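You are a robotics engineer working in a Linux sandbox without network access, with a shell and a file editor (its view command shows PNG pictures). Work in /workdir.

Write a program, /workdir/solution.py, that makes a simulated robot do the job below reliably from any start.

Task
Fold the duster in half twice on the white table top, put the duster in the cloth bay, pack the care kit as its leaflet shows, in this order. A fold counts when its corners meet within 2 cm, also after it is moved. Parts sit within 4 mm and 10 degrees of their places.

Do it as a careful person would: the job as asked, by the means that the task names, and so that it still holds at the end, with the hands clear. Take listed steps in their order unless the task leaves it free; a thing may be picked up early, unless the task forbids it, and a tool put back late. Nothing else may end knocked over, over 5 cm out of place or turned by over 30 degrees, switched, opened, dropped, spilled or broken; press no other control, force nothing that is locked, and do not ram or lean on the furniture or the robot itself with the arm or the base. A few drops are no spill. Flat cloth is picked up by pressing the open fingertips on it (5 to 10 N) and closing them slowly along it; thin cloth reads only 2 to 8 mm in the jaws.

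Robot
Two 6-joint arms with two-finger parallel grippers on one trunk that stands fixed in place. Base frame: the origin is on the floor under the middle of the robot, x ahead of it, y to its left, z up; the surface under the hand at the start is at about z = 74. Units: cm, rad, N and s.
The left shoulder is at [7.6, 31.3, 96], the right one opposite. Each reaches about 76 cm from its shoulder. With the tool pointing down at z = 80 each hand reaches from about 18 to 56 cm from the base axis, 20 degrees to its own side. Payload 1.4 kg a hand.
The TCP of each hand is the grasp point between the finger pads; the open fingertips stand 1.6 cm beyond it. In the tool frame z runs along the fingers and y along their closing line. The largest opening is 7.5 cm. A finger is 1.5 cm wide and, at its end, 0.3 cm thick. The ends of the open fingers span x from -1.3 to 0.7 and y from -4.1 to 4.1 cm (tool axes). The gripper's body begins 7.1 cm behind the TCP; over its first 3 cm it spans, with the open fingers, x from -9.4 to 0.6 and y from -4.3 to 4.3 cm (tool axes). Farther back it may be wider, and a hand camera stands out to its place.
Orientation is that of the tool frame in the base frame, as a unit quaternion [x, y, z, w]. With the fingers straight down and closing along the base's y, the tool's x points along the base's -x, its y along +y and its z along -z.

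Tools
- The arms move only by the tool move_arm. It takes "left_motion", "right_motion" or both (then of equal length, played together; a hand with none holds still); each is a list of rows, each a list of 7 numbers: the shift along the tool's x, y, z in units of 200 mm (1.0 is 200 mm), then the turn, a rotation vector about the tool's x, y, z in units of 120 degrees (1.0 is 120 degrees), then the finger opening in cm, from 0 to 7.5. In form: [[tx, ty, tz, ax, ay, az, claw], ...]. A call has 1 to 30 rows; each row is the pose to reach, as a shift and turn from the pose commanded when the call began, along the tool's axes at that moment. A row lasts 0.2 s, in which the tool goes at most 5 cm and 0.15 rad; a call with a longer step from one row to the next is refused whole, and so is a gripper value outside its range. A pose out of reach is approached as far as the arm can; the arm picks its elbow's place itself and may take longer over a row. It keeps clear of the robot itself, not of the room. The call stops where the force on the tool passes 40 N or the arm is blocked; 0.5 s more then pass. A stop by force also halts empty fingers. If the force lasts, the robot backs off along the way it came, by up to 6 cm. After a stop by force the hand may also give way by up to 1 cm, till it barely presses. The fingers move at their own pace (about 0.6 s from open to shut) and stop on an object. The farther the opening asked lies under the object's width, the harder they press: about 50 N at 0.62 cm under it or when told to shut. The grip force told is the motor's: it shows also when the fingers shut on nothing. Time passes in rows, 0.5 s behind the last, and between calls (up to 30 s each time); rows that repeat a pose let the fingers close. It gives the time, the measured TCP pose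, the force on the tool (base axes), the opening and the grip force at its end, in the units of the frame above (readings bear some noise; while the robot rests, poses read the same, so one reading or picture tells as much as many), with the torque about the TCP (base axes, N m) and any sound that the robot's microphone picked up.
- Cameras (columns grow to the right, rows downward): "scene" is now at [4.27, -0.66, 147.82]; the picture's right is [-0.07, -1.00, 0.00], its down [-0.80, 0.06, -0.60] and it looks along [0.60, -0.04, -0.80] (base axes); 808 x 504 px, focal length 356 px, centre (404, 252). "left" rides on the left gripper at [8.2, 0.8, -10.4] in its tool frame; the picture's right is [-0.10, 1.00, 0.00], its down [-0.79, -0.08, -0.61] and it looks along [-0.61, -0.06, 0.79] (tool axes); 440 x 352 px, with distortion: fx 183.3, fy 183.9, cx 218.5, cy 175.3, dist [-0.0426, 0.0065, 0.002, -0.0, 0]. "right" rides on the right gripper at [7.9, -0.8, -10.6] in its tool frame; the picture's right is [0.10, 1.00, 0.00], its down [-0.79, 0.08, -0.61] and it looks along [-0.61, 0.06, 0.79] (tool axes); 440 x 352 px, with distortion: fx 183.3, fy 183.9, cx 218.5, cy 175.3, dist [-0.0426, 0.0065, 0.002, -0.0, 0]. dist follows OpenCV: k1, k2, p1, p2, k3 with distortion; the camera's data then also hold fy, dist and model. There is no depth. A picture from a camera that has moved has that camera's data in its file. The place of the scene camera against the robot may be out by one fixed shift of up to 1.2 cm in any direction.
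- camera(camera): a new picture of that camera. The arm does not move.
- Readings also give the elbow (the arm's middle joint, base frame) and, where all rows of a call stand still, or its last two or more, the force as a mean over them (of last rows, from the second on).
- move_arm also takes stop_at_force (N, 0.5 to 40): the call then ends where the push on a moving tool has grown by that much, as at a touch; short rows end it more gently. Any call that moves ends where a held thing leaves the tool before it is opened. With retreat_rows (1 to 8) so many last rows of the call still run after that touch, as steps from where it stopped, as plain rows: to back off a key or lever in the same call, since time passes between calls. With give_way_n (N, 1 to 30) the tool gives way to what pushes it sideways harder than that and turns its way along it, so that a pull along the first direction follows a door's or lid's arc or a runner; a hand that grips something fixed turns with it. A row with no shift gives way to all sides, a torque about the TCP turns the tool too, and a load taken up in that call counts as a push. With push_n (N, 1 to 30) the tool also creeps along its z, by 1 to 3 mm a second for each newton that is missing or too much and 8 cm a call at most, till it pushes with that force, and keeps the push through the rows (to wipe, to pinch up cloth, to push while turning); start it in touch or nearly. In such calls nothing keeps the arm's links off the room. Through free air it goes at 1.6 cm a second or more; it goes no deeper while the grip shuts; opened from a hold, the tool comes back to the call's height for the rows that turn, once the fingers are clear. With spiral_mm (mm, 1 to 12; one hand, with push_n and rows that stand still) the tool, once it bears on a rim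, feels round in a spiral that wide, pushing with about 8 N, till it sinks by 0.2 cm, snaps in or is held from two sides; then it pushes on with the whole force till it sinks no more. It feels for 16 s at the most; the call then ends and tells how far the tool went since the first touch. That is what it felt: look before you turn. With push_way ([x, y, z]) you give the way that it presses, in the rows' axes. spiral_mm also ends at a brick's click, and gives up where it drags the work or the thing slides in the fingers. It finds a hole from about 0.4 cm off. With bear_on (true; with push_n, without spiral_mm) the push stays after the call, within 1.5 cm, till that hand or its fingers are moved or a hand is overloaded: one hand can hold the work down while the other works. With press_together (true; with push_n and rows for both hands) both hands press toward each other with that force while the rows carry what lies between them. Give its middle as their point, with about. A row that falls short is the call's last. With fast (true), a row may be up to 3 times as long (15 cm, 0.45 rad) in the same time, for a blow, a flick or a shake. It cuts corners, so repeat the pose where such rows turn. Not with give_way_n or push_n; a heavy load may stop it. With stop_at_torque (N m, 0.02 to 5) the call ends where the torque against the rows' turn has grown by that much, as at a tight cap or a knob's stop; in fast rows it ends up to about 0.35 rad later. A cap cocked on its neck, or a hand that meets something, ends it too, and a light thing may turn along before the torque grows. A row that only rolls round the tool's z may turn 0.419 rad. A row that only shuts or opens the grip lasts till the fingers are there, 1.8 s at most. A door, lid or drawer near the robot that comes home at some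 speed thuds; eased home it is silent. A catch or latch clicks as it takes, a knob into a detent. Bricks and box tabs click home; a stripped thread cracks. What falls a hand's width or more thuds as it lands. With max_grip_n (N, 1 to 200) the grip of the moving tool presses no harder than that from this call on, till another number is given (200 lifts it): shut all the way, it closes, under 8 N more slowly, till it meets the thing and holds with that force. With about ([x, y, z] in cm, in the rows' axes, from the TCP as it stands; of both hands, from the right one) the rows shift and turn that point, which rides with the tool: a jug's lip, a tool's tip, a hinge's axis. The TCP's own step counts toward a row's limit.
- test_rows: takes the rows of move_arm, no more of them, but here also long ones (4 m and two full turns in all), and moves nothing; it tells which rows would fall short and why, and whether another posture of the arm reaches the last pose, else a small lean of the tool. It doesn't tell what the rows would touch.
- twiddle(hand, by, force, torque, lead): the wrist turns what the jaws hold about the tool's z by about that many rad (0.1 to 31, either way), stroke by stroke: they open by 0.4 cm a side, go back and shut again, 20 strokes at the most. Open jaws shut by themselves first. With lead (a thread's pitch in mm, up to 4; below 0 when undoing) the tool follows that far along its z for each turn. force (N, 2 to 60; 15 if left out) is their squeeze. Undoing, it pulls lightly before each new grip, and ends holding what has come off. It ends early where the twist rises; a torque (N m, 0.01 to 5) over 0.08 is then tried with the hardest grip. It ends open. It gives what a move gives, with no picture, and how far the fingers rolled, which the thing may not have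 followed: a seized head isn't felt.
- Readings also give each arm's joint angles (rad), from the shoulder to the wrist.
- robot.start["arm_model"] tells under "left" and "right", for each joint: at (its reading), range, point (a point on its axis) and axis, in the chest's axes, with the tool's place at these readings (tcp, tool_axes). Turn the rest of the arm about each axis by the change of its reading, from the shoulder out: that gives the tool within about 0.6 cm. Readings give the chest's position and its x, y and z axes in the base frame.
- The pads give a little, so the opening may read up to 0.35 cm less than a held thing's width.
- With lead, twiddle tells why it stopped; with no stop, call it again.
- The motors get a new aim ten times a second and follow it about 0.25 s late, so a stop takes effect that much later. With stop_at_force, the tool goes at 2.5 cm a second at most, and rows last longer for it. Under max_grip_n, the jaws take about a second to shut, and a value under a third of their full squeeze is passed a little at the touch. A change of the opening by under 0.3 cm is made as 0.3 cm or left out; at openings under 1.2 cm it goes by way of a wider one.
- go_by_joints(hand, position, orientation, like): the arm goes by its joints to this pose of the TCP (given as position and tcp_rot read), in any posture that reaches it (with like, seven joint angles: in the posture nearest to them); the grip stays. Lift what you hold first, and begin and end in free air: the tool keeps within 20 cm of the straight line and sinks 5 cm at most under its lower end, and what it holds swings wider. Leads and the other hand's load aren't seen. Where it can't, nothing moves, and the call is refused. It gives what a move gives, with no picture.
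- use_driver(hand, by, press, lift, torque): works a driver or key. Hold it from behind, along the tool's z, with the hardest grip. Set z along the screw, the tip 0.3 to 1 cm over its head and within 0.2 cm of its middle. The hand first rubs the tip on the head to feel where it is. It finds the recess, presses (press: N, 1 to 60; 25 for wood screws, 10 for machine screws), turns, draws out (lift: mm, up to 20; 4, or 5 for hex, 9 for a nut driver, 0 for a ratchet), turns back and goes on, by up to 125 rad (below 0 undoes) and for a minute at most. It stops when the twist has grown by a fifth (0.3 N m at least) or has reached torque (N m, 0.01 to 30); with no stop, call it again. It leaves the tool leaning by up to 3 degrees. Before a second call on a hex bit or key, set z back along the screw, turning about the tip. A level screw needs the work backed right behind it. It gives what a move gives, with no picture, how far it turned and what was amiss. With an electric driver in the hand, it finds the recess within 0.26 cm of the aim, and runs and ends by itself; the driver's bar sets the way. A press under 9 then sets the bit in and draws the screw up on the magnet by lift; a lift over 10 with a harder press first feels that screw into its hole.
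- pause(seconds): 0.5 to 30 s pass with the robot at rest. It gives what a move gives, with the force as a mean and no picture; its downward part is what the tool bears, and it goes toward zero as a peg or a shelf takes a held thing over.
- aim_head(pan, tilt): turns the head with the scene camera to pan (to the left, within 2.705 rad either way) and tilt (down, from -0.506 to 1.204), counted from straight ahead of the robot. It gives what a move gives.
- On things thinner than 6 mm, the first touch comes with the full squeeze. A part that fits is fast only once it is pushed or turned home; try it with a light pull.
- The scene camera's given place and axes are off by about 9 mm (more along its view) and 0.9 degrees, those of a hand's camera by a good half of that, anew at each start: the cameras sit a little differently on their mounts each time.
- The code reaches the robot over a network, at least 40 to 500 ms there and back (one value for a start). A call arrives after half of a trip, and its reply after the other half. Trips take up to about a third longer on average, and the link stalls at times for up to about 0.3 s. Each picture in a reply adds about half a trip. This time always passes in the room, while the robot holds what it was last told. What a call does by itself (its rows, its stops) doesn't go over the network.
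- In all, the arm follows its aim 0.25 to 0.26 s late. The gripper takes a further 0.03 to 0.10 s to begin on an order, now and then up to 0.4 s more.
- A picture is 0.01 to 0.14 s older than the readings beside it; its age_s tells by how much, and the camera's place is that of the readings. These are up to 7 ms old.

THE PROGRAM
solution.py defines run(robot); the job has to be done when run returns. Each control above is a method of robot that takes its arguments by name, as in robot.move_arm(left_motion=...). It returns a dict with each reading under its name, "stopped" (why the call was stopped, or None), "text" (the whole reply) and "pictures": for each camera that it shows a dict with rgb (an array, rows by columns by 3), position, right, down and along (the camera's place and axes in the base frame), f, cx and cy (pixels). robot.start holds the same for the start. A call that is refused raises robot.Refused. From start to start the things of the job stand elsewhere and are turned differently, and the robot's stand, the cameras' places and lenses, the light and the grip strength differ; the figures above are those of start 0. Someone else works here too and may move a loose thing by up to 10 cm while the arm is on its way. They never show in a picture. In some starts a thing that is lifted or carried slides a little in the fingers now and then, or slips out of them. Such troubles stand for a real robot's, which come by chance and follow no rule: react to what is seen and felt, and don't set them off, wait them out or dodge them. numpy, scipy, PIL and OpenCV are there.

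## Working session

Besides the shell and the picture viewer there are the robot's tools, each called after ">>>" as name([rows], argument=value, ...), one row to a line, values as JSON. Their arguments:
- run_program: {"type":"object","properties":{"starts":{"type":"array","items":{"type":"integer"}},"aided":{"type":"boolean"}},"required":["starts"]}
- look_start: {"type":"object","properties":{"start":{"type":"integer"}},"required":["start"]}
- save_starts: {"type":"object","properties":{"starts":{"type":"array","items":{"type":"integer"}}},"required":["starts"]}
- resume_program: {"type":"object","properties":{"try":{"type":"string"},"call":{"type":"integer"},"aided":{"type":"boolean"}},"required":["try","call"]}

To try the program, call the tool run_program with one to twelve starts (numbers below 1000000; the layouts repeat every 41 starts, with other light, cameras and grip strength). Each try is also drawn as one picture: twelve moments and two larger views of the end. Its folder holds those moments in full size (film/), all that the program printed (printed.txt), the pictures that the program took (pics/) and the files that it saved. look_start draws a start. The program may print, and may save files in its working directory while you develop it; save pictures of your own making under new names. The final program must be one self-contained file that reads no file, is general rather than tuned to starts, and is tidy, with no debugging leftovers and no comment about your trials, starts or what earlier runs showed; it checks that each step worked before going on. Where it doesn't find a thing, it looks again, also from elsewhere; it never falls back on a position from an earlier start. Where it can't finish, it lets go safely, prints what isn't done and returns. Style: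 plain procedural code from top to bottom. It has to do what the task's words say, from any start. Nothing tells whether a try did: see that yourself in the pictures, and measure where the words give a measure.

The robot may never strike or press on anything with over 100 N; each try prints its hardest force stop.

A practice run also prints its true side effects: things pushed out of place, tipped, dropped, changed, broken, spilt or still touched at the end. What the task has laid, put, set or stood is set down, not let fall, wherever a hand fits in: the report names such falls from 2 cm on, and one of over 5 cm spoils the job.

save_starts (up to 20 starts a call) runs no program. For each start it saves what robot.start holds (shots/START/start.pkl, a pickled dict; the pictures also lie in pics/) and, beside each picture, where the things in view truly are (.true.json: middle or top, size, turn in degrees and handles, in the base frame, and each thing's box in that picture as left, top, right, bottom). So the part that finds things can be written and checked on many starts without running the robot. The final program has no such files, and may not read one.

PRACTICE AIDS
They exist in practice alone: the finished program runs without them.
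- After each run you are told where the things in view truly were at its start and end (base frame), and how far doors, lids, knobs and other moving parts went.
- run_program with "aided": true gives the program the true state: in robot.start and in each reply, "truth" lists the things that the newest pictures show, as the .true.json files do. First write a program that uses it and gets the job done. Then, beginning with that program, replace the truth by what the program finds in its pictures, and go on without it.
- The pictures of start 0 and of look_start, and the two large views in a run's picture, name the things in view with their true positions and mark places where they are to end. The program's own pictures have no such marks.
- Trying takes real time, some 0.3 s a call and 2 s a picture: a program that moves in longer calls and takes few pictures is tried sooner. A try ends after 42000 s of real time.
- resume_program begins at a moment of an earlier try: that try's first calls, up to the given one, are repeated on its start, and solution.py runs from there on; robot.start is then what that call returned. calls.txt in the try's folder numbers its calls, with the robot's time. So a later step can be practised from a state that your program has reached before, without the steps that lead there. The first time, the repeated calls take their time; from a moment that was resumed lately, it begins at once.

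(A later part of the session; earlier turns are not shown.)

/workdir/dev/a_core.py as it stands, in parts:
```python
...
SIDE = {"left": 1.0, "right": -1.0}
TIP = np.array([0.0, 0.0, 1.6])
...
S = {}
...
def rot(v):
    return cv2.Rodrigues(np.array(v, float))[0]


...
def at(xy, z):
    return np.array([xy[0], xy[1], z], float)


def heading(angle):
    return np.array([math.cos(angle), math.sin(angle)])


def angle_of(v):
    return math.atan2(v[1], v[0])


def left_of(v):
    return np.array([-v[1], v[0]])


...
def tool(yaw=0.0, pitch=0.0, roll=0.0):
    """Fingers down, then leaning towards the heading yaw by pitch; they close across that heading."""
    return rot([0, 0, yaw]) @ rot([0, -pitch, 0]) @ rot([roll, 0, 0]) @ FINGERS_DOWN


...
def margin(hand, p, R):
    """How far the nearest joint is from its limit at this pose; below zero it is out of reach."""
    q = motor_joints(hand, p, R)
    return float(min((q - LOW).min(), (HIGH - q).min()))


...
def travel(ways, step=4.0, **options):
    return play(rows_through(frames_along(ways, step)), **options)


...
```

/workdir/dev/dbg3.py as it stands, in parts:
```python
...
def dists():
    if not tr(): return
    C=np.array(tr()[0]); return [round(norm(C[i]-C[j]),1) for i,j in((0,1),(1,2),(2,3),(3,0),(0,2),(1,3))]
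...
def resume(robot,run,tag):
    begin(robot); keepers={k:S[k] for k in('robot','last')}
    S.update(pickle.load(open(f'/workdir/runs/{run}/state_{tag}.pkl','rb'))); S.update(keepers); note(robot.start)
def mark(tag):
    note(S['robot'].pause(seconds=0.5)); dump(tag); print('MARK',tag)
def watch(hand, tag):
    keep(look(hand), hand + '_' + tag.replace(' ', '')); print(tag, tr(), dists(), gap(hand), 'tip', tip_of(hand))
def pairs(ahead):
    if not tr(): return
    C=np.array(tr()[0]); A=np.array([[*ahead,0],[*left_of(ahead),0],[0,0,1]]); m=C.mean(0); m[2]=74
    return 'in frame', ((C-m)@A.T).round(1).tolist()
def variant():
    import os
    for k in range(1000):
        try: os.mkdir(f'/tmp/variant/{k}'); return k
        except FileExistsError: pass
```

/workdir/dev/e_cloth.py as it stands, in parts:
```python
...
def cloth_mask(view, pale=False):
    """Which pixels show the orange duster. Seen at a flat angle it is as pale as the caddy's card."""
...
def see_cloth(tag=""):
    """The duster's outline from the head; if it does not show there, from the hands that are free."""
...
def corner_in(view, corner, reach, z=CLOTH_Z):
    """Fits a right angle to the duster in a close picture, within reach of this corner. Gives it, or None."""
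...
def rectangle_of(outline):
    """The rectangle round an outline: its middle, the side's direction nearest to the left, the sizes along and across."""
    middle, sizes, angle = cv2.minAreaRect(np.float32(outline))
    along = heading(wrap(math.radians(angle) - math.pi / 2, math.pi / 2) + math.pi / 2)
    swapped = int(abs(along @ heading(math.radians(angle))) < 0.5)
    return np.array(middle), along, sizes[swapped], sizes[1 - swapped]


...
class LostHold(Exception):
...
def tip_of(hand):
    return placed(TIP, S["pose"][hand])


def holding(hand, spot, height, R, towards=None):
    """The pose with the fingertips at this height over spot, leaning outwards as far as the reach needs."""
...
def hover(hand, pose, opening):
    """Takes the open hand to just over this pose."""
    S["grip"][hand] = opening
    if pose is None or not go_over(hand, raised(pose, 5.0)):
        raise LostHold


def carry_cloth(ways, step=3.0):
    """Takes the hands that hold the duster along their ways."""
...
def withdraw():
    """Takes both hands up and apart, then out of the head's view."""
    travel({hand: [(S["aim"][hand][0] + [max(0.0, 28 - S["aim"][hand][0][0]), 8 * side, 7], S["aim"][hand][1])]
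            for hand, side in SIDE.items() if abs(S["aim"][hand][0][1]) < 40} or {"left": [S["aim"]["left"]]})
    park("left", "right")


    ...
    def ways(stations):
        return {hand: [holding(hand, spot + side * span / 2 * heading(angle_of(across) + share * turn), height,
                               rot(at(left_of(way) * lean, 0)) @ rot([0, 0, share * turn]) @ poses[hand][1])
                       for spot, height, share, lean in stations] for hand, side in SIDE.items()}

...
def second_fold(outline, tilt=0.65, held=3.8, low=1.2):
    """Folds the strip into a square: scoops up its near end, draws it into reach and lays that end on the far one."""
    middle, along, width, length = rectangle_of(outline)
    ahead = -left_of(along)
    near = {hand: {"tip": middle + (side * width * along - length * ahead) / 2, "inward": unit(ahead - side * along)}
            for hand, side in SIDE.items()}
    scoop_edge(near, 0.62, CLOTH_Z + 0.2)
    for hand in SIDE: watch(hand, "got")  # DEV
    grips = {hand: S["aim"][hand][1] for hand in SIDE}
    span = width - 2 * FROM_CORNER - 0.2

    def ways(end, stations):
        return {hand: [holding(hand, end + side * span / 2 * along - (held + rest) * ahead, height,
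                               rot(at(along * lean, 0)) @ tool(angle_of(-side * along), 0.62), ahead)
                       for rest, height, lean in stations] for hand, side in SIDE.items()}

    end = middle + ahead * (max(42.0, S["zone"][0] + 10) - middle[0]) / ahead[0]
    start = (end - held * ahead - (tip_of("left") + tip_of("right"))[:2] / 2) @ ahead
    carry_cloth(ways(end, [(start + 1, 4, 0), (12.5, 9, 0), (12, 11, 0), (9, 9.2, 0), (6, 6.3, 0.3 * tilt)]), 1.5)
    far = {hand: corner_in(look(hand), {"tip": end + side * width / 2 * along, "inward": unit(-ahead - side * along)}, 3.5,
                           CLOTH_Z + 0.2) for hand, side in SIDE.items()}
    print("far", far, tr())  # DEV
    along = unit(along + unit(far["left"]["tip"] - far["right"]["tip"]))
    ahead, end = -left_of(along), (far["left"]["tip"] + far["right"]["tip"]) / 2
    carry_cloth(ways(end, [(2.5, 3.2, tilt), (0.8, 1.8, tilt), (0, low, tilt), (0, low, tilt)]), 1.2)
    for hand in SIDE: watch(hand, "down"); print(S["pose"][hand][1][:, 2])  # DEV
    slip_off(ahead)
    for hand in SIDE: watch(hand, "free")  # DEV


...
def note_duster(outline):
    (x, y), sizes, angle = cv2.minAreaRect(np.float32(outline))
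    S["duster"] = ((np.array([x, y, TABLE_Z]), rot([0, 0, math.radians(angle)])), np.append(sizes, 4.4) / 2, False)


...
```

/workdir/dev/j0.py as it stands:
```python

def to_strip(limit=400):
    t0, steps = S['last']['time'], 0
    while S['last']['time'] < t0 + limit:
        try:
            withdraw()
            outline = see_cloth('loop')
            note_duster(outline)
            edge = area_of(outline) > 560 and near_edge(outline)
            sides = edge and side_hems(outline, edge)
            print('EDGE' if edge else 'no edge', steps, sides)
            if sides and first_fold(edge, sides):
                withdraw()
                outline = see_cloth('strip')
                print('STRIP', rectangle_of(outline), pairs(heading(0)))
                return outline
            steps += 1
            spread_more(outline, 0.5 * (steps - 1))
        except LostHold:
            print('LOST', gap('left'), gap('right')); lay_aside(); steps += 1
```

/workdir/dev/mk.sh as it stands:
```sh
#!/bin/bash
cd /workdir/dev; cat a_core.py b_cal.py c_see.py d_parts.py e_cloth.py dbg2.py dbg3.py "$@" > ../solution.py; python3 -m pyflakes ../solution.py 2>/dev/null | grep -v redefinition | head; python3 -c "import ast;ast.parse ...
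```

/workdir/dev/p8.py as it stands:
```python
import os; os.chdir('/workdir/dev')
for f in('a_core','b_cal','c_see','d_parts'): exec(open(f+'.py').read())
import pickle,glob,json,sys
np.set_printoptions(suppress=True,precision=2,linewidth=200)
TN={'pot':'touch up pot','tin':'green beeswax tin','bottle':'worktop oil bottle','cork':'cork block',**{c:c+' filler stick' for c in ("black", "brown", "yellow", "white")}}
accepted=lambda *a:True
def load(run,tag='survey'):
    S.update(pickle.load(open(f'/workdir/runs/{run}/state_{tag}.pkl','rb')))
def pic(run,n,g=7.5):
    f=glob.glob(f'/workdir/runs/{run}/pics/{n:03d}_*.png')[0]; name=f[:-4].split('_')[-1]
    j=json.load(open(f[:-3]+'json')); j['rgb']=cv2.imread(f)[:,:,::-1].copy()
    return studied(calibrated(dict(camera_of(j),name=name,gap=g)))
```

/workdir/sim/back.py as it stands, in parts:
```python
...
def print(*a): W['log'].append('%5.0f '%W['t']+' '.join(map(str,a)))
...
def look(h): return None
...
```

```bash
cd /workdir; cat runs/065_start11/log.txt | cut -c1-260; ls runs/065_start11; cat dev/sel.py; python3 dev/sel.py 'got|corner' 300 065_start11
```

```text
 510.4 VARIANT (0.7, 3.8, 1.2)
 510.4 top 1 strip ([[56.6, -2.5, 74.4], [56.1, -2.0, 74.4], [27.2, 1.4, 75.2], [27.1, 0.7, 74.1]], 0.52, 75.5) area 429 [0.7, 29.1, 1.3, 29.7, 29.7, 29.1]
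 528.0 corner left 0.80 [25.76  1.76] [ 0.  -0.8] 0.00 (3, array([ 0.1, -0.4]))
 528.0 corner right 0.82 [ 24.   -13.13] [ 0.3 -0.1] 0.12 (3, array([ 1.6, 13.8]))
 534.1    bear left 0.75 6.2 [0.18 0.01]
 534.1    bear right -0.32 7.2 [ 0.2  -0.08]
 535.5    bear left -0.85 9.1 [ 0.07 -0.09]
 535.5    bear right -0.00 9.7 [ 0.19 -0.07]
 536.8    bear left 0.76 7.9 [ 0.16 -0.05]
 536.8    bear right 0.18 8.4 [ 0.15 -0.03]
 538.2    bear left -0.99 9.4 [ 0.05 -0.1 ]
 538.2    bear right 0.26 7.3 [0.14 0.  ]
 539.5    bear left 0.68 7.2 [ 0.14 -0.12]
 539.5    bear right 0.17 9.2 [0.12 0.02]
 540.9    bear left -0.62 10.6 [ 0.11 -0.17]
 540.9    bear right 0.41 8.4 [0.13 0.01]
 545.9    pinch left [26.9  -1.29] down [ 0.11 -0.17  0.08] got [ 2.14 -0.62  0.1 ] gap 0.21 (3, array([-3. ,  2.3]))
 545.9    pinch right [ 25.69 -11.13] down [0.13 0.01 0.18] got [2.01 0.24 0.2 ] gap 0.3 (3, array([-1.8, 11.7]))
 545.9 got ([[55.3, -2.1, 74.3], [54.8, -1.8, 74.3], [30.4, 0.7, 76.6], [30.3, -0.4, 76.8]], 0.45, 79.4) [0.6, 24.6, 1.1, 25.2, 25.2, 24.7] 0.21 tip [28.85 -1.67 77.06]
 545.9 got ([[55.3, -2.1, 74.3], [54.8, -1.8, 74.3], [30.4, 0.7, 76.6], [30.3, -0.4, 76.8]], 0.45, 79.4) [0.6, 24.6, 1.1, 25.2, 25.2, 24.7] 0.3 tip [ 27.65 -11.09  77.64]
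 550.3 corner left 0.55 [42.88 -0.26] [0. 0.] 0.00 (1, array([ 4.7, -0.8]))
 550.3 corner right 0.55 [ 41.12 -15.15] [0. 0.] 0.00 (0, array([ 6.9, 13.8]))
 550.3 far {'left': None, 'right': None} ([[49.3, -1.3, 74.3], [48.8, -1.0, 74.3], [34.5, 0.6, 80.3], [34.4, -0.4, 80.4]], 0.33, 82.3)
calls.txt
film
film.png
log.txt
pics
printed.txt
s001_Tstrip.png
s002_left_corner.png
s003_right_corner.png
s004_left_got.png
s005_right_got.png
s006_left_corner.png
s007_right_corner.png
solution.py
"""sel.py regex size run_dir...: montage of the debug pictures whose names match; one row per run."""
import sys,glob,cv2,numpy as np,os,re
rx,H=re.compile(sys.argv[1]),int(sys.argv[2]); rows=[]
for a in sys.argv[3:]:
    d,*r=a.split(':'); lo,hi=map(int,r) if r else (0,999)
    for dd in sorted(glob.glob('/workdir/runs/'+d)):
        cur=[]
        for f in sorted(glob.glob(dd+'/s[0-9]*.png')):
            b=os.path.basename(f)
            if not (lo<=int(b[1:4])<=hi and rx.search(b)): continue
            im=cv2.imread(f)
            if im.shape[:2]==(352,440) and not os.environ.get('FULL'): im=im[70:330,80:360]
            im=cv2.resize(im,(im.shape[1]*H//im.shape[0],H),interpolation=cv2.INTER_AREA)
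            cv2.putText(im,('' if cur else dd.split('start')[-1]+': ')+b[1:-4].lstrip('0'),(2,12),0,0.42,(0,0,255),1)
            if cur and sum(c.shape[1] for c in cur)+im.shape[1]>int(os.environ.get('W',2000)): rows.append(np.hstack(cur)); cur=[]
            cur.append(im)
        if cur: rows.append(np.hstack(cur))
W=max(r.shape[1] for r in rows)
cv2.imwrite('/tmp/m.png',np.vstack([np.pad(r,((0,0),(0,W-r.shape[1]),(0,0))) for r in rows]))
```

View /tmp/m.png

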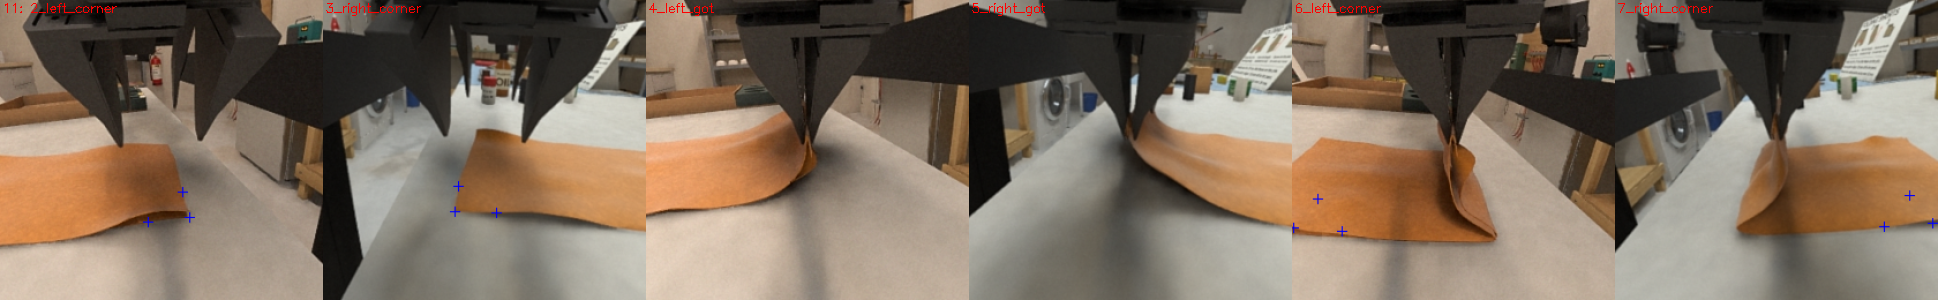

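```bash
cd /workdir; cat > dev/p10.py <<'EOF'
exec(open('/workdir/dev/p8.py').read())
exec(open('e_cloth.py').read())
load('053_start11','strip')
for y in (-12,-7,-2,3):
  for yaw in (-0.44,0,0.44):
    out=[]
    ahead=heading(yaw); along=left_of(ahead)
    for x in (36,38,40,42,44,46,48,50):
        best=None
        for tilt in np.arange(0.9,-0.9,-0.05):
            ok=True
            for hand,side in SIDE.items():
                R=rot(at(along*tilt,0))@tool(angle_of(-side*along),0.62)
                tip=at(np.array([x,y])+side*5.4*along,75.2)
                ok&=margin(hand,tip-R@TIP,R)>0.08
            if ok: best=tilt;break
        out.append('%5.2f'%best if best is not None else ' none')
    print(y,'%5.2f'%yaw,*out)
EOF
python3 dev/p10.py
```

```text
-12 -0.44  0.30  0.20  0.15  0.05 -0.00 -0.05 -0.15 -0.20
-12  0.00  0.75  0.65  0.55  0.45  0.35  0.25  0.20  0.10
-12  0.44  0.45  0.40  0.35  0.30  0.20  0.15  0.10 -0.00
-7 -0.44  0.40  0.30  0.25  0.15  0.10 -0.00 -0.05 -0.15
-7  0.00  0.80  0.75  0.65  0.55  0.45  0.35  0.30  0.20
-7  0.44  0.45  0.40  0.35  0.30  0.20  0.15  0.05 -0.00
-2 -0.44  0.45  0.40  0.35  0.25  0.15  0.10 -0.00 -0.05
-2  0.00  0.80  0.75  0.70  0.60  0.55  0.45  0.35  0.25
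-2  0.44  0.45  0.40  0.30  0.25  0.20  0.10  0.05 -0.05
3 -0.44  0.50  0.45  0.35  0.30  0.25  0.15  0.05 -0.00
3  0.00  0.80  0.75  0.65  0.60  0.50  0.40  0.30  0.20
3  0.44  0.40  0.35  0.30  0.20  0.10  0.05 -0.05 -0.10
```

```bash
cd /workdir; python3 - <<'EOF'
p='dev/e_cloth.py'; s=open(p).read()
old=s[s.index("    end = middle + ahead * (max(42.0"):s.index("    far = {hand: corner_in(look(hand), {\"tip\": end")]
new='''    here = (tip_of("left") + tip_of("right"))[:2] / 2
    back = here + ahead * (max(24.5, S["zone"][0] - 3) - here[0]) / ahead[0]
    extent = np.clip((42.5 - back[0]) / ahead[0], 14.0, 21.0)
    end = back + ahead * extent
    carry_cloth(ways(end, [((end - here) @ ahead - held, 4, 0), (extent - held, 9, 0), (extent - held, 33.8 - extent / 0.9, 0),
                           (min(extent - held, 12), 11, 0), (9, 9.2, 0), (6, 6.3, 0.3 * tilt)]), 1.5)
'''
s=s.replace(old,new)
open(p,'w').write(s)
EOF
cat > dev/j4.py <<'EOF'

def run(robot):
    resume(robot, '053_start11', 'strip')
    args = [(0.65, 3.8, 1.2), (0.3, 3.8, 1.0), (0.0, 3.8, 0.8)][variant()]; print('VARIANT', args)
    outline = see_cloth('strip'); note_duster(outline)
    second_fold(outline, *args)
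    withdraw()
    outline = see_cloth('quarter'); print('QUARTER', rectangle_of(outline), pairs(heading(0)))
    mark('quarter')
EOF
rm -rf /tmp/variant/*; mkdir -p /tmp/variant; dev/mk.sh j0.py j4.py
```

```text
(no output)
```

>>> resume_program(try="053_start11", call=340, aided=true)

```text
start 11: the program ran to its end; ended at 568 s after 41 calls; force stops 0; side effects: none; picture: runs/066_start11/film.png
truly, at the start (base frame, cm): duster middle [52.4, -10.5, 76.5], its own corners [[47.9, -13.5, 74.1], [56.0, -19.0, 74.1], [47.2, -16.3, 78.2], [48.5, 1.3, 74.1]], 22% lying open; white table top top [56.0, -12.0, 74.0], turned -90.0 degrees; cloth bay top [49.5, -44.5, 74.4], turned -90.0 degrees; worktop oil bottle middle [30.3, 18.4, 79.6], turned 161.0 degrees; green beeswax tin middle [56.3, 16.6, 76.3], turned 119.0 degrees; touch up pot middle [37.6, 0.8, 76.9], turned 123.0 degrees; cork block middle [27.1, 9.8, 77.7], turned 121.0 degrees; brown filler stick middle [44.5, 14.9, 77.0], turned -80.0 degrees; white filler stick middle [51.9, 28.7, 77.0], turned 129.0 degrees; black filler stick middle [38.8, 24.9, 77.0], turned -58.0 degrees; yellow filler stick middle [68.0, 16.4, 77.0], turned -164.0 degrees; care kit caddy middle [43.1, -44.5, 75.7], turned -90.0 degrees; folded shorts middle [41.0, 68.8, 76.4], turned -89.0 degrees; folded shorts middle [40.4, 67.9, 74.8], turned -91.0 degrees
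truly, at the end (base frame, cm): duster middle [37.9, -6.6, 74.3], its own corners [[45.9, -0.8, 74.2], [45.5, -0.5, 74.2], [44.5, 0.3, 74.9], [42.6, 0.2, 74.3]], 28% lying open; white table top top [56.0, -12.0, 74.0], turned -90.0 degrees; cloth bay top [49.5, -44.5, 74.4], turned -90.0 degrees; worktop oil bottle middle [33.9, 32.2, 79.6], turned -168.0 degrees; green beeswax tin middle [55.3, 38.3, 76.3], turned 143.0 degrees; touch up pot middle [30.0, 22.2, 76.9], turned 148.0 degrees; cork block middle [43.9, 38.2, 77.7], turned -167.0 degrees; brown filler stick middle [29.9, 40.3, 77.0], turned -65.0 degrees; white filler stick middle [51.9, 28.7, 77.0], turned 129.0 degrees; black filler stick middle [38.8, 24.9, 77.0], turned -58.0 degrees; yellow filler stick middle [68.0, 16.4, 77.0], turned -164.0 degrees; care kit caddy middle [43.1, -44.5, 75.7], turned -90.0 degrees; folded shorts middle [41.0, 68.8, 76.4], turned -89.0 degrees; folded shorts middle [40.4, 67.9, 74.8], turned -91.0 degrees
```

```bash
cd /workdir; r=$(ls runs | tail -1); grep -v bear runs/$r/log.txt | cut -c1-260; W=1700 python3 dev/sel.py '.' 250 $r:6:99
```

```text
 510.4 VARIANT (0.65, 3.8, 1.2)
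 510.4 top 1 strip ([[56.6, -2.5, 74.4], [56.1, -2.0, 74.4], [27.2, 1.4, 75.2], [27.1, 0.7, 74.1]], 0.52, 75.5) area 429 [0.7, 29.1, 1.3, 29.7, 29.7, 29.1]
 528.1 corner left 0.81 [25.76  1.76] [ 0.  -0.8] 0.00 (3, array([ 0.1, -0.4]))
 528.1 corner right 0.82 [ 24.   -13.13] [0.2 0. ] 0.06 (3, array([ 1.7, 13.7]))
 542.0    pinch left [26.9  -1.29] down [ 0.17 -0.07  0.1 ] got [ 2.38 -0.88  0.09] gap 0.18 (3, array([-3.1,  2.2]))
 542.0    pinch right [ 25.72 -11.12] down [ 0.24 -0.01  0.17] got [2.12 0.12 0.18] gap 0.27 (3, array([-1.9, 12. ]))
 542.0 got ([[55.9, -2.5, 74.4], [55.4, -2.1, 74.4], [30.5, 0.8, 76.5], [30.4, -0.2, 76.6]], 0.46, 79.1) [0.6, 25.2, 1.0, 25.7, 25.7, 25.2] 0.18 tip [28.99 -1.62 76.82]
 542.0 got ([[55.9, -2.5, 74.4], [55.4, -2.1, 74.4], [30.5, 0.8, 76.5], [30.4, -0.2, 76.6]], 0.46, 79.1) [0.6, 25.2, 1.0, 25.7, 25.7, 25.2] 0.27 tip [ 27.73 -11.44  77.55]
 547.4 corner left 0.79 [43.38 -0.75] [1.1 0.3] 0.00 (1, array([-0.3, -0.5]))
 547.4 corner right 0.79 [ 41.62 -15.64] [1.6 0.4] 0.06 (0, array([ 1.5, 13.9]))
 547.4 far {'left': {'tip': array([44.48, -0.45]), 'inward': array([-0.79, -0.62])}, 'right': {'tip': array([ 43.22, -15.24]), 'inward': array([-0.67,  0.75])}} ([[46.0, -1.2, 74.4], [45.4, -0.8, 74.5], [34.9, 0.3, 80.5], [34.9, -0.7, 80.5]], 0.3, 82.2)
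 551.6 down ([[46.1, -1.1, 74.4], [45.5, -0.7, 74.4], [41.5, 0.2, 75.2], [41.4, -0.8, 75.1]], 0.27, 77.0) [0.7, 4.2, 1.0, 4.8, 4.8, 4.2] 0.18 tip [40.45 -2.51 75.16]
 551.6 [-0.46 -0.55 -0.7 ]
 551.6 down ([[46.1, -1.1, 74.4], [45.5, -0.7, 74.4], [41.5, 0.2, 75.2], [41.4, -0.8, 75.1]], 0.27, 77.0) [0.7, 4.2, 1.0, 4.8, 4.8, 4.2] 0.27 tip [ 39.08 -12.26  75.96]
 551.6 [-0.43  0.64 -0.64]
 557.2 free ([[45.9, -0.8, 74.2], [45.5, -0.5, 74.2], [44.5, 0.3, 74.9], [42.6, 0.2, 74.3]], 0.28, 75.9) [0.5, 1.5, 2.0, 3.4, 1.9, 3.0] 1.98 tip [44.82 -1.54 80.75]
 557.2 free ([[45.9, -0.8, 74.2], [45.5, -0.5, 74.2], [44.5, 0.3, 74.9], [42.6, 0.2, 74.3]], 0.28, 75.9) [0.5, 1.5, 2.0, 3.4, 1.9, 3.0] 2.01 tip [ 43.48 -13.82  81.22]
 566.4 top 12 quarter ([[45.9, -0.8, 74.2], [45.5, -0.5, 74.2], [44.5, 0.3, 74.9], [42.6, 0.2, 74.3]], 0.28, 75.9) area 217 [0.5, 1.5, 2.0, 3.4, 1.9, 3.0]
 566.4 QUARTER (array([36.86, -6.84]), array([0.08, 1.  ]), 15.65523624420166, 14.697794914245605) ('in frame', [[1.3, -0.6, 0.2], [0.9, -0.3, 0.2], [-0.1, 0.5, 0.9], [-2.0, 0.4, 0.3]])
 568.1 MARK quarter
```

View /tmp/m.png

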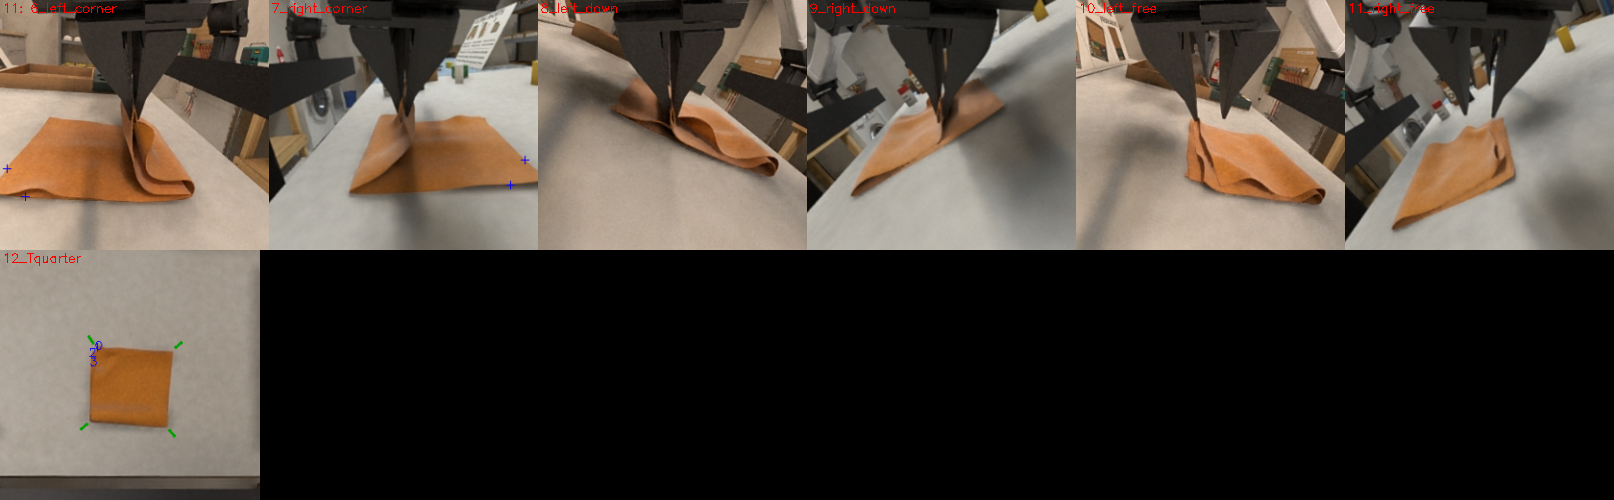

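```bash
cd /workdir; python3 - <<'EOF'
import cv2,numpy as np,glob
ims=[]
for n in (4,6,8,10):
    f=glob.glob(f'runs/066_start11/s{n:03d}_*')[0]; im=cv2.imread(f)[150:310,140:320]
    im=cv2.resize(im,None,fx=2.7,fy=2.7,interpolation=cv2.INTER_CUBIC); im=np.uint8(255*(im/255)**0.7); ims.append(im)
cv2.imwrite('/tmp/m.png',np.hstack(ims))
EOF
```

```text
(no output)
```

View /tmp/m.png

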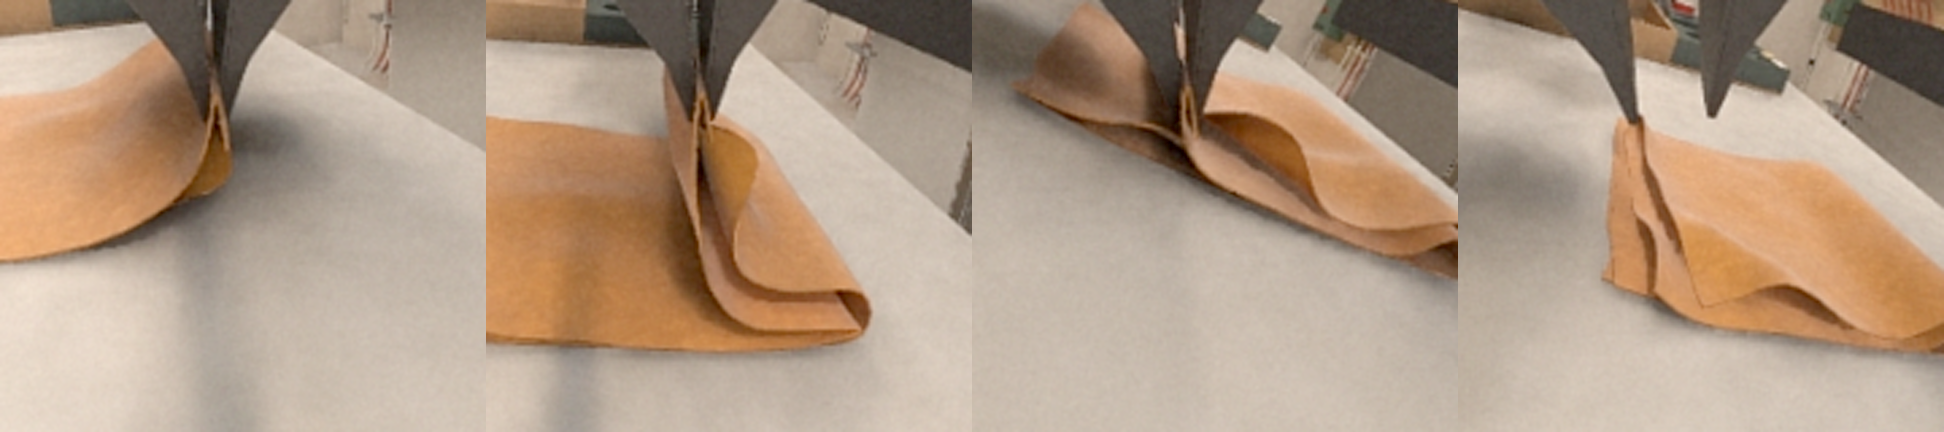

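```bash
cd /workdir; grep -n -A32 'def to_bay' dev/h0.py; tail -3 runs/066_start11/calls.txt | cut -c1-150; python3 -c "import mujoco" 
```

```text
105:def to_bay(outline, depth=4.8, outside=1.2, lateral=0.0, t=0.2, still=1.0, force=8, high=9.0):
106-    hand = "right"
107-    middle, along, width, length = rectangle_of(outline)
108-    ahead = -left_of(along); opening = depth + outside
109-    spot = middle - along * (width / 2 - 0.3 - (depth - outside) / 2) + ahead * lateral
110-    pose = pinching(hand, spot, [angle_of(ahead)], 0.1)
111-    pitch = math.asin(pose[1][:2, 2] @ ahead)
112-    S["grip"][hand] = opening
113-    go_over(hand, raised(pose, 5.0))
114-    view = look(hand); seen = cloth_outline(view, spot, 9, CLOTH_Z + 0.4)
115-    shift = shift_seen(outline, seen, spot); print('shift', shift)
116-    keep(view, hand + "_aim", [at(q + shift, CLOTH_Z + 0.4) for q in outline[::6] if norm(q - spot) < 5.5])
117-    R = pose[1] @ rot([-t / opening, 0, 0])
118-    pose = (placed(TIP, pose) + at(along * (shift @ along), 0) - R @ TIP, R)
119-    play(rows_through([{hand: (*raised(pose, up), opening)} for up in (3.0, 1.6, 1.0)], 3.0))
120-    print(press_rows(grip_rows({hand: S["aim"][hand]}, along * still, [opening] * 5 + list(np.arange(opening - 0.4, 0.5, -0.4)) + [0] * 2, opening, 0.7), force))
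121-    st(hand, 'shut'); watch(hand, 'shut')
122-    here = tip_of(hand)[:2]
123-    travel({hand: [raised(S["aim"][hand], 4.0)] * 2}, 2.0); resync(hand); watch(hand, 'up')
124-    centre, ahead = placed(np.array([BAY_X - 0.7, 0, 0]), S["caddy"])[:2], S["caddy"][1][:2, 0]
125-    along, yaw = left_of(ahead), angle_of(ahead)
126-    way = lambda stations: {hand: [holding(hand, centre + along * y + ahead * lateral, h, yaw, pitch, ahead) for y, h in stations]}
127-    carry_cloth(way([(min((here - centre) @ along - 3, 22), 4), (16, high - 1), (12, high)]), 1.5); watch(hand, 'before')
128-    carry_cloth(way([(7, high - 1), (3, 5.2)]), 1.2); watch(hand, 'wall')
129-    carry_cloth(way([(0, 3.2), (-4, 2.0)]), 1.2); watch(hand, 'in')
130-    p, R = S["aim"][hand]
131-    play([{hand: (p - at(along * w / 2, 0), R, w)} for w in (0.6, 1.2, 1.8, 2.4, 3.0, 3.6, 3.6)])
132-    travel({hand: [raised(S["aim"][hand], 7.0)]}, 2.0); watch(hand, 'free')
133-    print('BAY', pairs(ahead))
379 566.4 s move_arm
380 566.6 s camera
381 568.1 s pause
```

```bash
cd /workdir
cat > dev/j5.py <<'EOF'

def run(robot):
    resume(robot, '066_start11', 'quarter')
    height, opening = [(0.9, 0), (0.55, 0), (0.2, 0)][variant()]; print('VARIANT', height)
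    outline = see_cloth('quarter'); note_duster(outline)
    middle, along, width, length = rectangle_of(outline); ahead = -left_of(along)
    hand = 'left'
    R = rot(at(along * 0.55, 0)) @ tool(angle_of(-along), 0.3)
    at_ = lambda x, h: holding(hand, middle + along * (width / 2 - 2.0) + ahead * x, h, R, ahead)
    hover(hand, at_(-5, 0), 0)
    watch(hand, 'before')
    travel({hand: [at_(-5, 2.0), at_(-4.5, height + 0.3)]}, 1.0); print(tip_of(hand))
    for x in (-2, 1, 4, 7, 10):
        travel({hand: [at_(x, height)]}, 1.0); watch(hand, 'x%d' % x)
    travel({hand: [at_(10, 5)]}); travel({hand: [at_(3, 6)]}); watch(hand, 'after')
    print('QUARTER', pairs(heading(0)), dists())
EOF
rm -rf /tmp/variant/*; dev/mk.sh j0.py j5.py
```

```text
(no output)
```

>>> resume_program(try="066_start11", call=381, aided=true)

```text
start 11: the program ran to its end; ended at 592 s after 23 calls; force stops 0; side effects: none; picture: runs/067_start11/film.png
truly, at the start (base frame, cm): duster middle [52.4, -10.5, 76.5], its own corners [[47.9, -13.5, 74.1], [56.0, -19.0, 74.1], [47.2, -16.3, 78.2], [48.5, 1.3, 74.1]], 22% lying open; white table top top [56.0, -12.0, 74.0], turned -90.0 degrees; cloth bay top [49.5, -44.5, 74.4], turned -90.0 degrees; worktop oil bottle middle [30.3, 18.4, 79.6], turned 161.0 degrees; green beeswax tin middle [56.3, 16.6, 76.3], turned 119.0 degrees; touch up pot middle [37.6, 0.8, 76.9], turned 123.0 degrees; cork block middle [27.1, 9.8, 77.7], turned 121.0 degrees; brown filler stick middle [44.5, 14.9, 77.0], turned -80.0 degrees; white filler stick middle [51.9, 28.7, 77.0], turned 129.0 degrees; black filler stick middle [38.8, 24.9, 77.0], turned -58.0 degrees; yellow filler stick middle [68.0, 16.4, 77.0], turned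 -164.0 degrees; care kit caddy middle [43.1, -44.5, 75.7], turned -90.0 degrees; folded shorts middle [41.0, 68.8, 76.4], turned -89.0 degrees; folded shorts middle [40.4, 67.9, 74.8], turned -91.0 degrees
truly, at the end (base frame, cm): duster middle [38.9, -6.5, 74.3], its own corners [[47.6, -2.0, 74.4], [47.3, -1.7, 74.4], [46.5, -0.9, 74.2], [46.1, -1.2, 74.4]], 28% lying open; white table top top [56.0, -12.0, 74.0], turned -90.0 degrees; cloth bay top [49.5, -44.5, 74.4], turned -90.0 degrees; worktop oil bottle middle [33.9, 32.2, 79.6], turned -168.0 degrees; green beeswax tin middle [55.3, 38.3, 76.3], turned 143.0 degrees; touch up pot middle [30.0, 22.2, 76.9], turned 148.0 degrees; cork block middle [43.9, 38.2, 77.7], turned -167.0 degrees; brown filler stick middle [29.9, 40.3, 77.0], turned -65.0 degrees; care kit caddy middle [43.1, -44.5, 75.7], turned -90.0 degrees
```

>>> resume_program(try="066_start11", call=381, aided=true)

```text
start 11: the program ran to its end; ended at 593 s after 23 calls; force stops 0; side effects: none; picture: runs/068_start11/film.png
truly, at the start (base frame, cm): duster middle [52.4, -10.5, 76.5], its own corners [[47.9, -13.5, 74.1], [56.0, -19.0, 74.1], [47.2, -16.3, 78.2], [48.5, 1.3, 74.1]], 22% lying open; white table top top [56.0, -12.0, 74.0], turned -90.0 degrees; cloth bay top [49.5, -44.5, 74.4], turned -90.0 degrees; worktop oil bottle middle [30.3, 18.4, 79.6], turned 161.0 degrees; green beeswax tin middle [56.3, 16.6, 76.3], turned 119.0 degrees; touch up pot middle [37.6, 0.8, 76.9], turned 123.0 degrees; cork block middle [27.1, 9.8, 77.7], turned 121.0 degrees; brown filler stick middle [44.5, 14.9, 77.0], turned -80.0 degrees; white filler stick middle [51.9, 28.7, 77.0], turned 129.0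 degrees; black filler stick middle [38.8, 24.9, 77.0], turned -58.0 degrees; yellow filler stick middle [68.0, 16.4, 77.0], turned -164.0 degrees; care kit caddy middle [43.1, -44.5, 75.7], turned -90.0 degrees; folded shorts middle [41.0, 68.8, 76.4], turned -89.0 degrees; folded shorts middle [40.4, 67.9, 74.8], turned -91.0 degrees
truly, at the end (base frame, cm): duster middle [40.8, -6.7, 74.3], its own corners [[50.5, -5.2, 74.2], [50.3, -4.8, 74.2], [49.8, -3.7, 74.7], [48.3, -3.0, 74.3]], 28% lying open; white table top top [56.0, -12.0, 74.0], turned -90.0 degrees; cloth bay top [49.5, -44.5, 74.4], turned -90.0 degrees; worktop oil bottle middle [33.9, 32.2, 79.6], turned -168.0 degrees; green beeswax tin middle [55.3, 38.3, 76.3], turned 143.0 degrees; touch up pot middle [30.0, 22.2, 76.9], turned 148.0 degrees; cork block middle [43.9, 38.2, 77.7], turned -167.0 degrees; brown filler stick middle [29.9, 40.3, 77.0], turned -65.0 degrees; yellow filler stick middle [68.0, 16.4, 77.0], turned -164.0 degrees; care kit caddy middle [43.1, -44.5, 75.7], turned -90.0 degrees
```

```bash
cd /workdir; for r in $(ls runs | tail -2); do grep -v bear runs/$r/log.txt | cut -c1-220; done; W=1900 python3 dev/sel.py 'left' 240 $(ls runs | tail -2)
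```

```text
 568.1 VARIANT 0.9
 568.1 top 1 quarter ([[45.9, -0.8, 74.2], [45.5, -0.5, 74.2], [44.5, 0.3, 74.9], [42.6, 0.2, 74.3]], 0.28, 75.9) area 217 [0.5, 1.5, 2.0, 3.4, 1.9, 3.0]
 578.5 before ([[45.9, -0.8, 74.2], [45.5, -0.5, 74.2], [44.5, 0.3, 74.9], [42.6, 0.2, 74.3]], 0.28, 75.9) [0.5, 1.5, 2.0, 3.4, 1.9, 3.0] 0.0 tip [32.37  0.4  79.06]
 580.4 [32.61  0.51 75.14]
 581.9 x-2 ([[45.9, -0.8, 74.2], [45.5, -0.5, 74.2], [44.5, 0.3, 74.9], [42.6, 0.2, 74.3]], 0.28, 75.9) [0.5, 1.5, 2.0, 3.4, 1.9, 3.0] 0.0 tip [35.16  0.32 74.76]
 583.6 x1 ([[46.5, -1.2, 74.3], [46.1, -0.9, 74.3], [45.2, -0.1, 74.5], [43.6, 0.0, 74.3]], 0.27, 75.8) [0.5, 1.2, 1.6, 3.1, 1.7, 2.7] 0.0 tip [37.98  0.22 74.45]
 585.4 x4 ([[47.6, -2.0, 74.2], [47.3, -1.7, 74.3], [46.5, -0.9, 74.3], [46.2, -1.3, 74.4]], 0.28, 75.7) [0.4, 1.1, 0.5, 1.6, 1.6, 1.2] 0.0 tip [41.03 -0.   74.5 ]
 587.2 x7 ([[47.6, -2.1, 74.4], [47.3, -1.7, 74.4], [46.5, -0.9, 74.2], [46.1, -1.2, 74.4]], 0.28, 75.7) [0.5, 1.1, 0.5, 1.7, 1.6, 1.3] 0.0 tip [43.56 -0.03 74.24]
 589.1 x10 ([[47.6, -2.0, 74.4], [47.3, -1.7, 74.4], [46.5, -0.9, 74.2], [46.1, -1.2, 74.4]], 0.28, 75.7) [0.4, 1.1, 0.5, 1.7, 1.6, 1.3] 0.0 tip [46.18 -0.23 74.21]
 591.8 after ([[47.6, -2.0, 74.4], [47.3, -1.7, 74.4], [46.5, -0.9, 74.2], [46.1, -1.2, 74.4]], 0.28, 75.7) [0.4, 1.1, 0.5, 1.7, 1.6, 1.3] 0.0 tip [40.57  0.08 79.35]
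 591.8 QUARTER ('in frame', [[0.7, -0.5, 0.4], [0.4, -0.2, 0.4], [-0.4, 0.6, 0.2], [-0.8, 0.3, 0.4]]) [0.4, 1.1, 0.5, 1.7, 1.6, 1.3]
 568.1 VARIANT 0.55
 568.1 top 1 quarter ([[45.9, -0.8, 74.2], [45.5, -0.5, 74.2], [44.5, 0.3, 74.9], [42.6, 0.2, 74.3]], 0.28, 75.9) area 218 [0.5, 1.5, 2.0, 3.4, 1.9, 3.0]
 578.6 before ([[45.9, -0.8, 74.2], [45.5, -0.5, 74.2], [44.5, 0.3, 74.9], [42.6, 0.2, 74.3]], 0.28, 75.9) [0.5, 1.5, 2.0, 3.4, 1.9, 3.0] 0.0 tip [32.37  0.46 78.98]
 580.8 [32.52  0.57 74.75]
 582.1 x-2 ([[46.4, -1.2, 74.2], [46.0, -0.8, 74.3], [45.0, -0.1, 74.7], [43.1, -0.1, 74.3]], 0.27, 75.9) [0.6, 1.3, 1.9, 3.5, 1.8, 3.0] 0.0 tip [35.06  0.33 74.47]
 584.0 x1 ([[47.9, -2.4, 74.4], [47.5, -2.0, 74.4], [46.8, -1.1, 74.6], [44.9, -0.9, 74.3]], 0.28, 75.9) [0.6, 1.2, 1.9, 3.4, 1.7, 2.8] 0.0 tip [37.68  0.3  74.42]
 585.9 x4 ([[49.8, -4.4, 74.4], [49.6, -3.9, 74.4], [49.0, -2.9, 74.6], [47.2, -2.3, 74.3]], 0.28, 76.0) [0.5, 1.2, 1.9, 3.3, 1.7, 2.9] 0.0 tip [40.41  0.19 74.36]
 587.8 x7 ([[50.5, -5.2, 74.2], [50.3, -4.8, 74.2], [49.8, -3.7, 74.7], [48.3, -3.0, 74.3]], 0.28, 75.8) [0.4, 1.3, 1.7, 3.1, 1.7, 2.7] 0.0 tip [43.78 -0.19 74.31]
 589.6 x10 ([[50.5, -5.2, 74.2], [50.3, -4.8, 74.2], [49.8, -3.7, 74.7], [48.3, -3.0, 74.3]], 0.28, 75.8) [0.4, 1.3, 1.7, 3.1, 1.7, 2.7] 0.0 tip [46.23 -0.35 74.25]
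 592.5 after ([[50.5, -5.2, 74.2], [50.3, -4.8, 74.2], [49.8, -3.7, 74.7], [48.3, -3.0, 74.3]], 0.28, 75.8) [0.4, 1.3, 1.7, 3.1, 1.7, 2.7] 0.0 tip [40.6  -0.04 79.73]
 592.5 QUARTER ('in frame', [[0.8, -1.0, 0.2], [0.6, -0.6, 0.2], [0.1, 0.5, 0.7], [-1.4, 1.2, 0.3]]) [0.4, 1.3, 1.7, 3.1, 1.7, 2.7]
```

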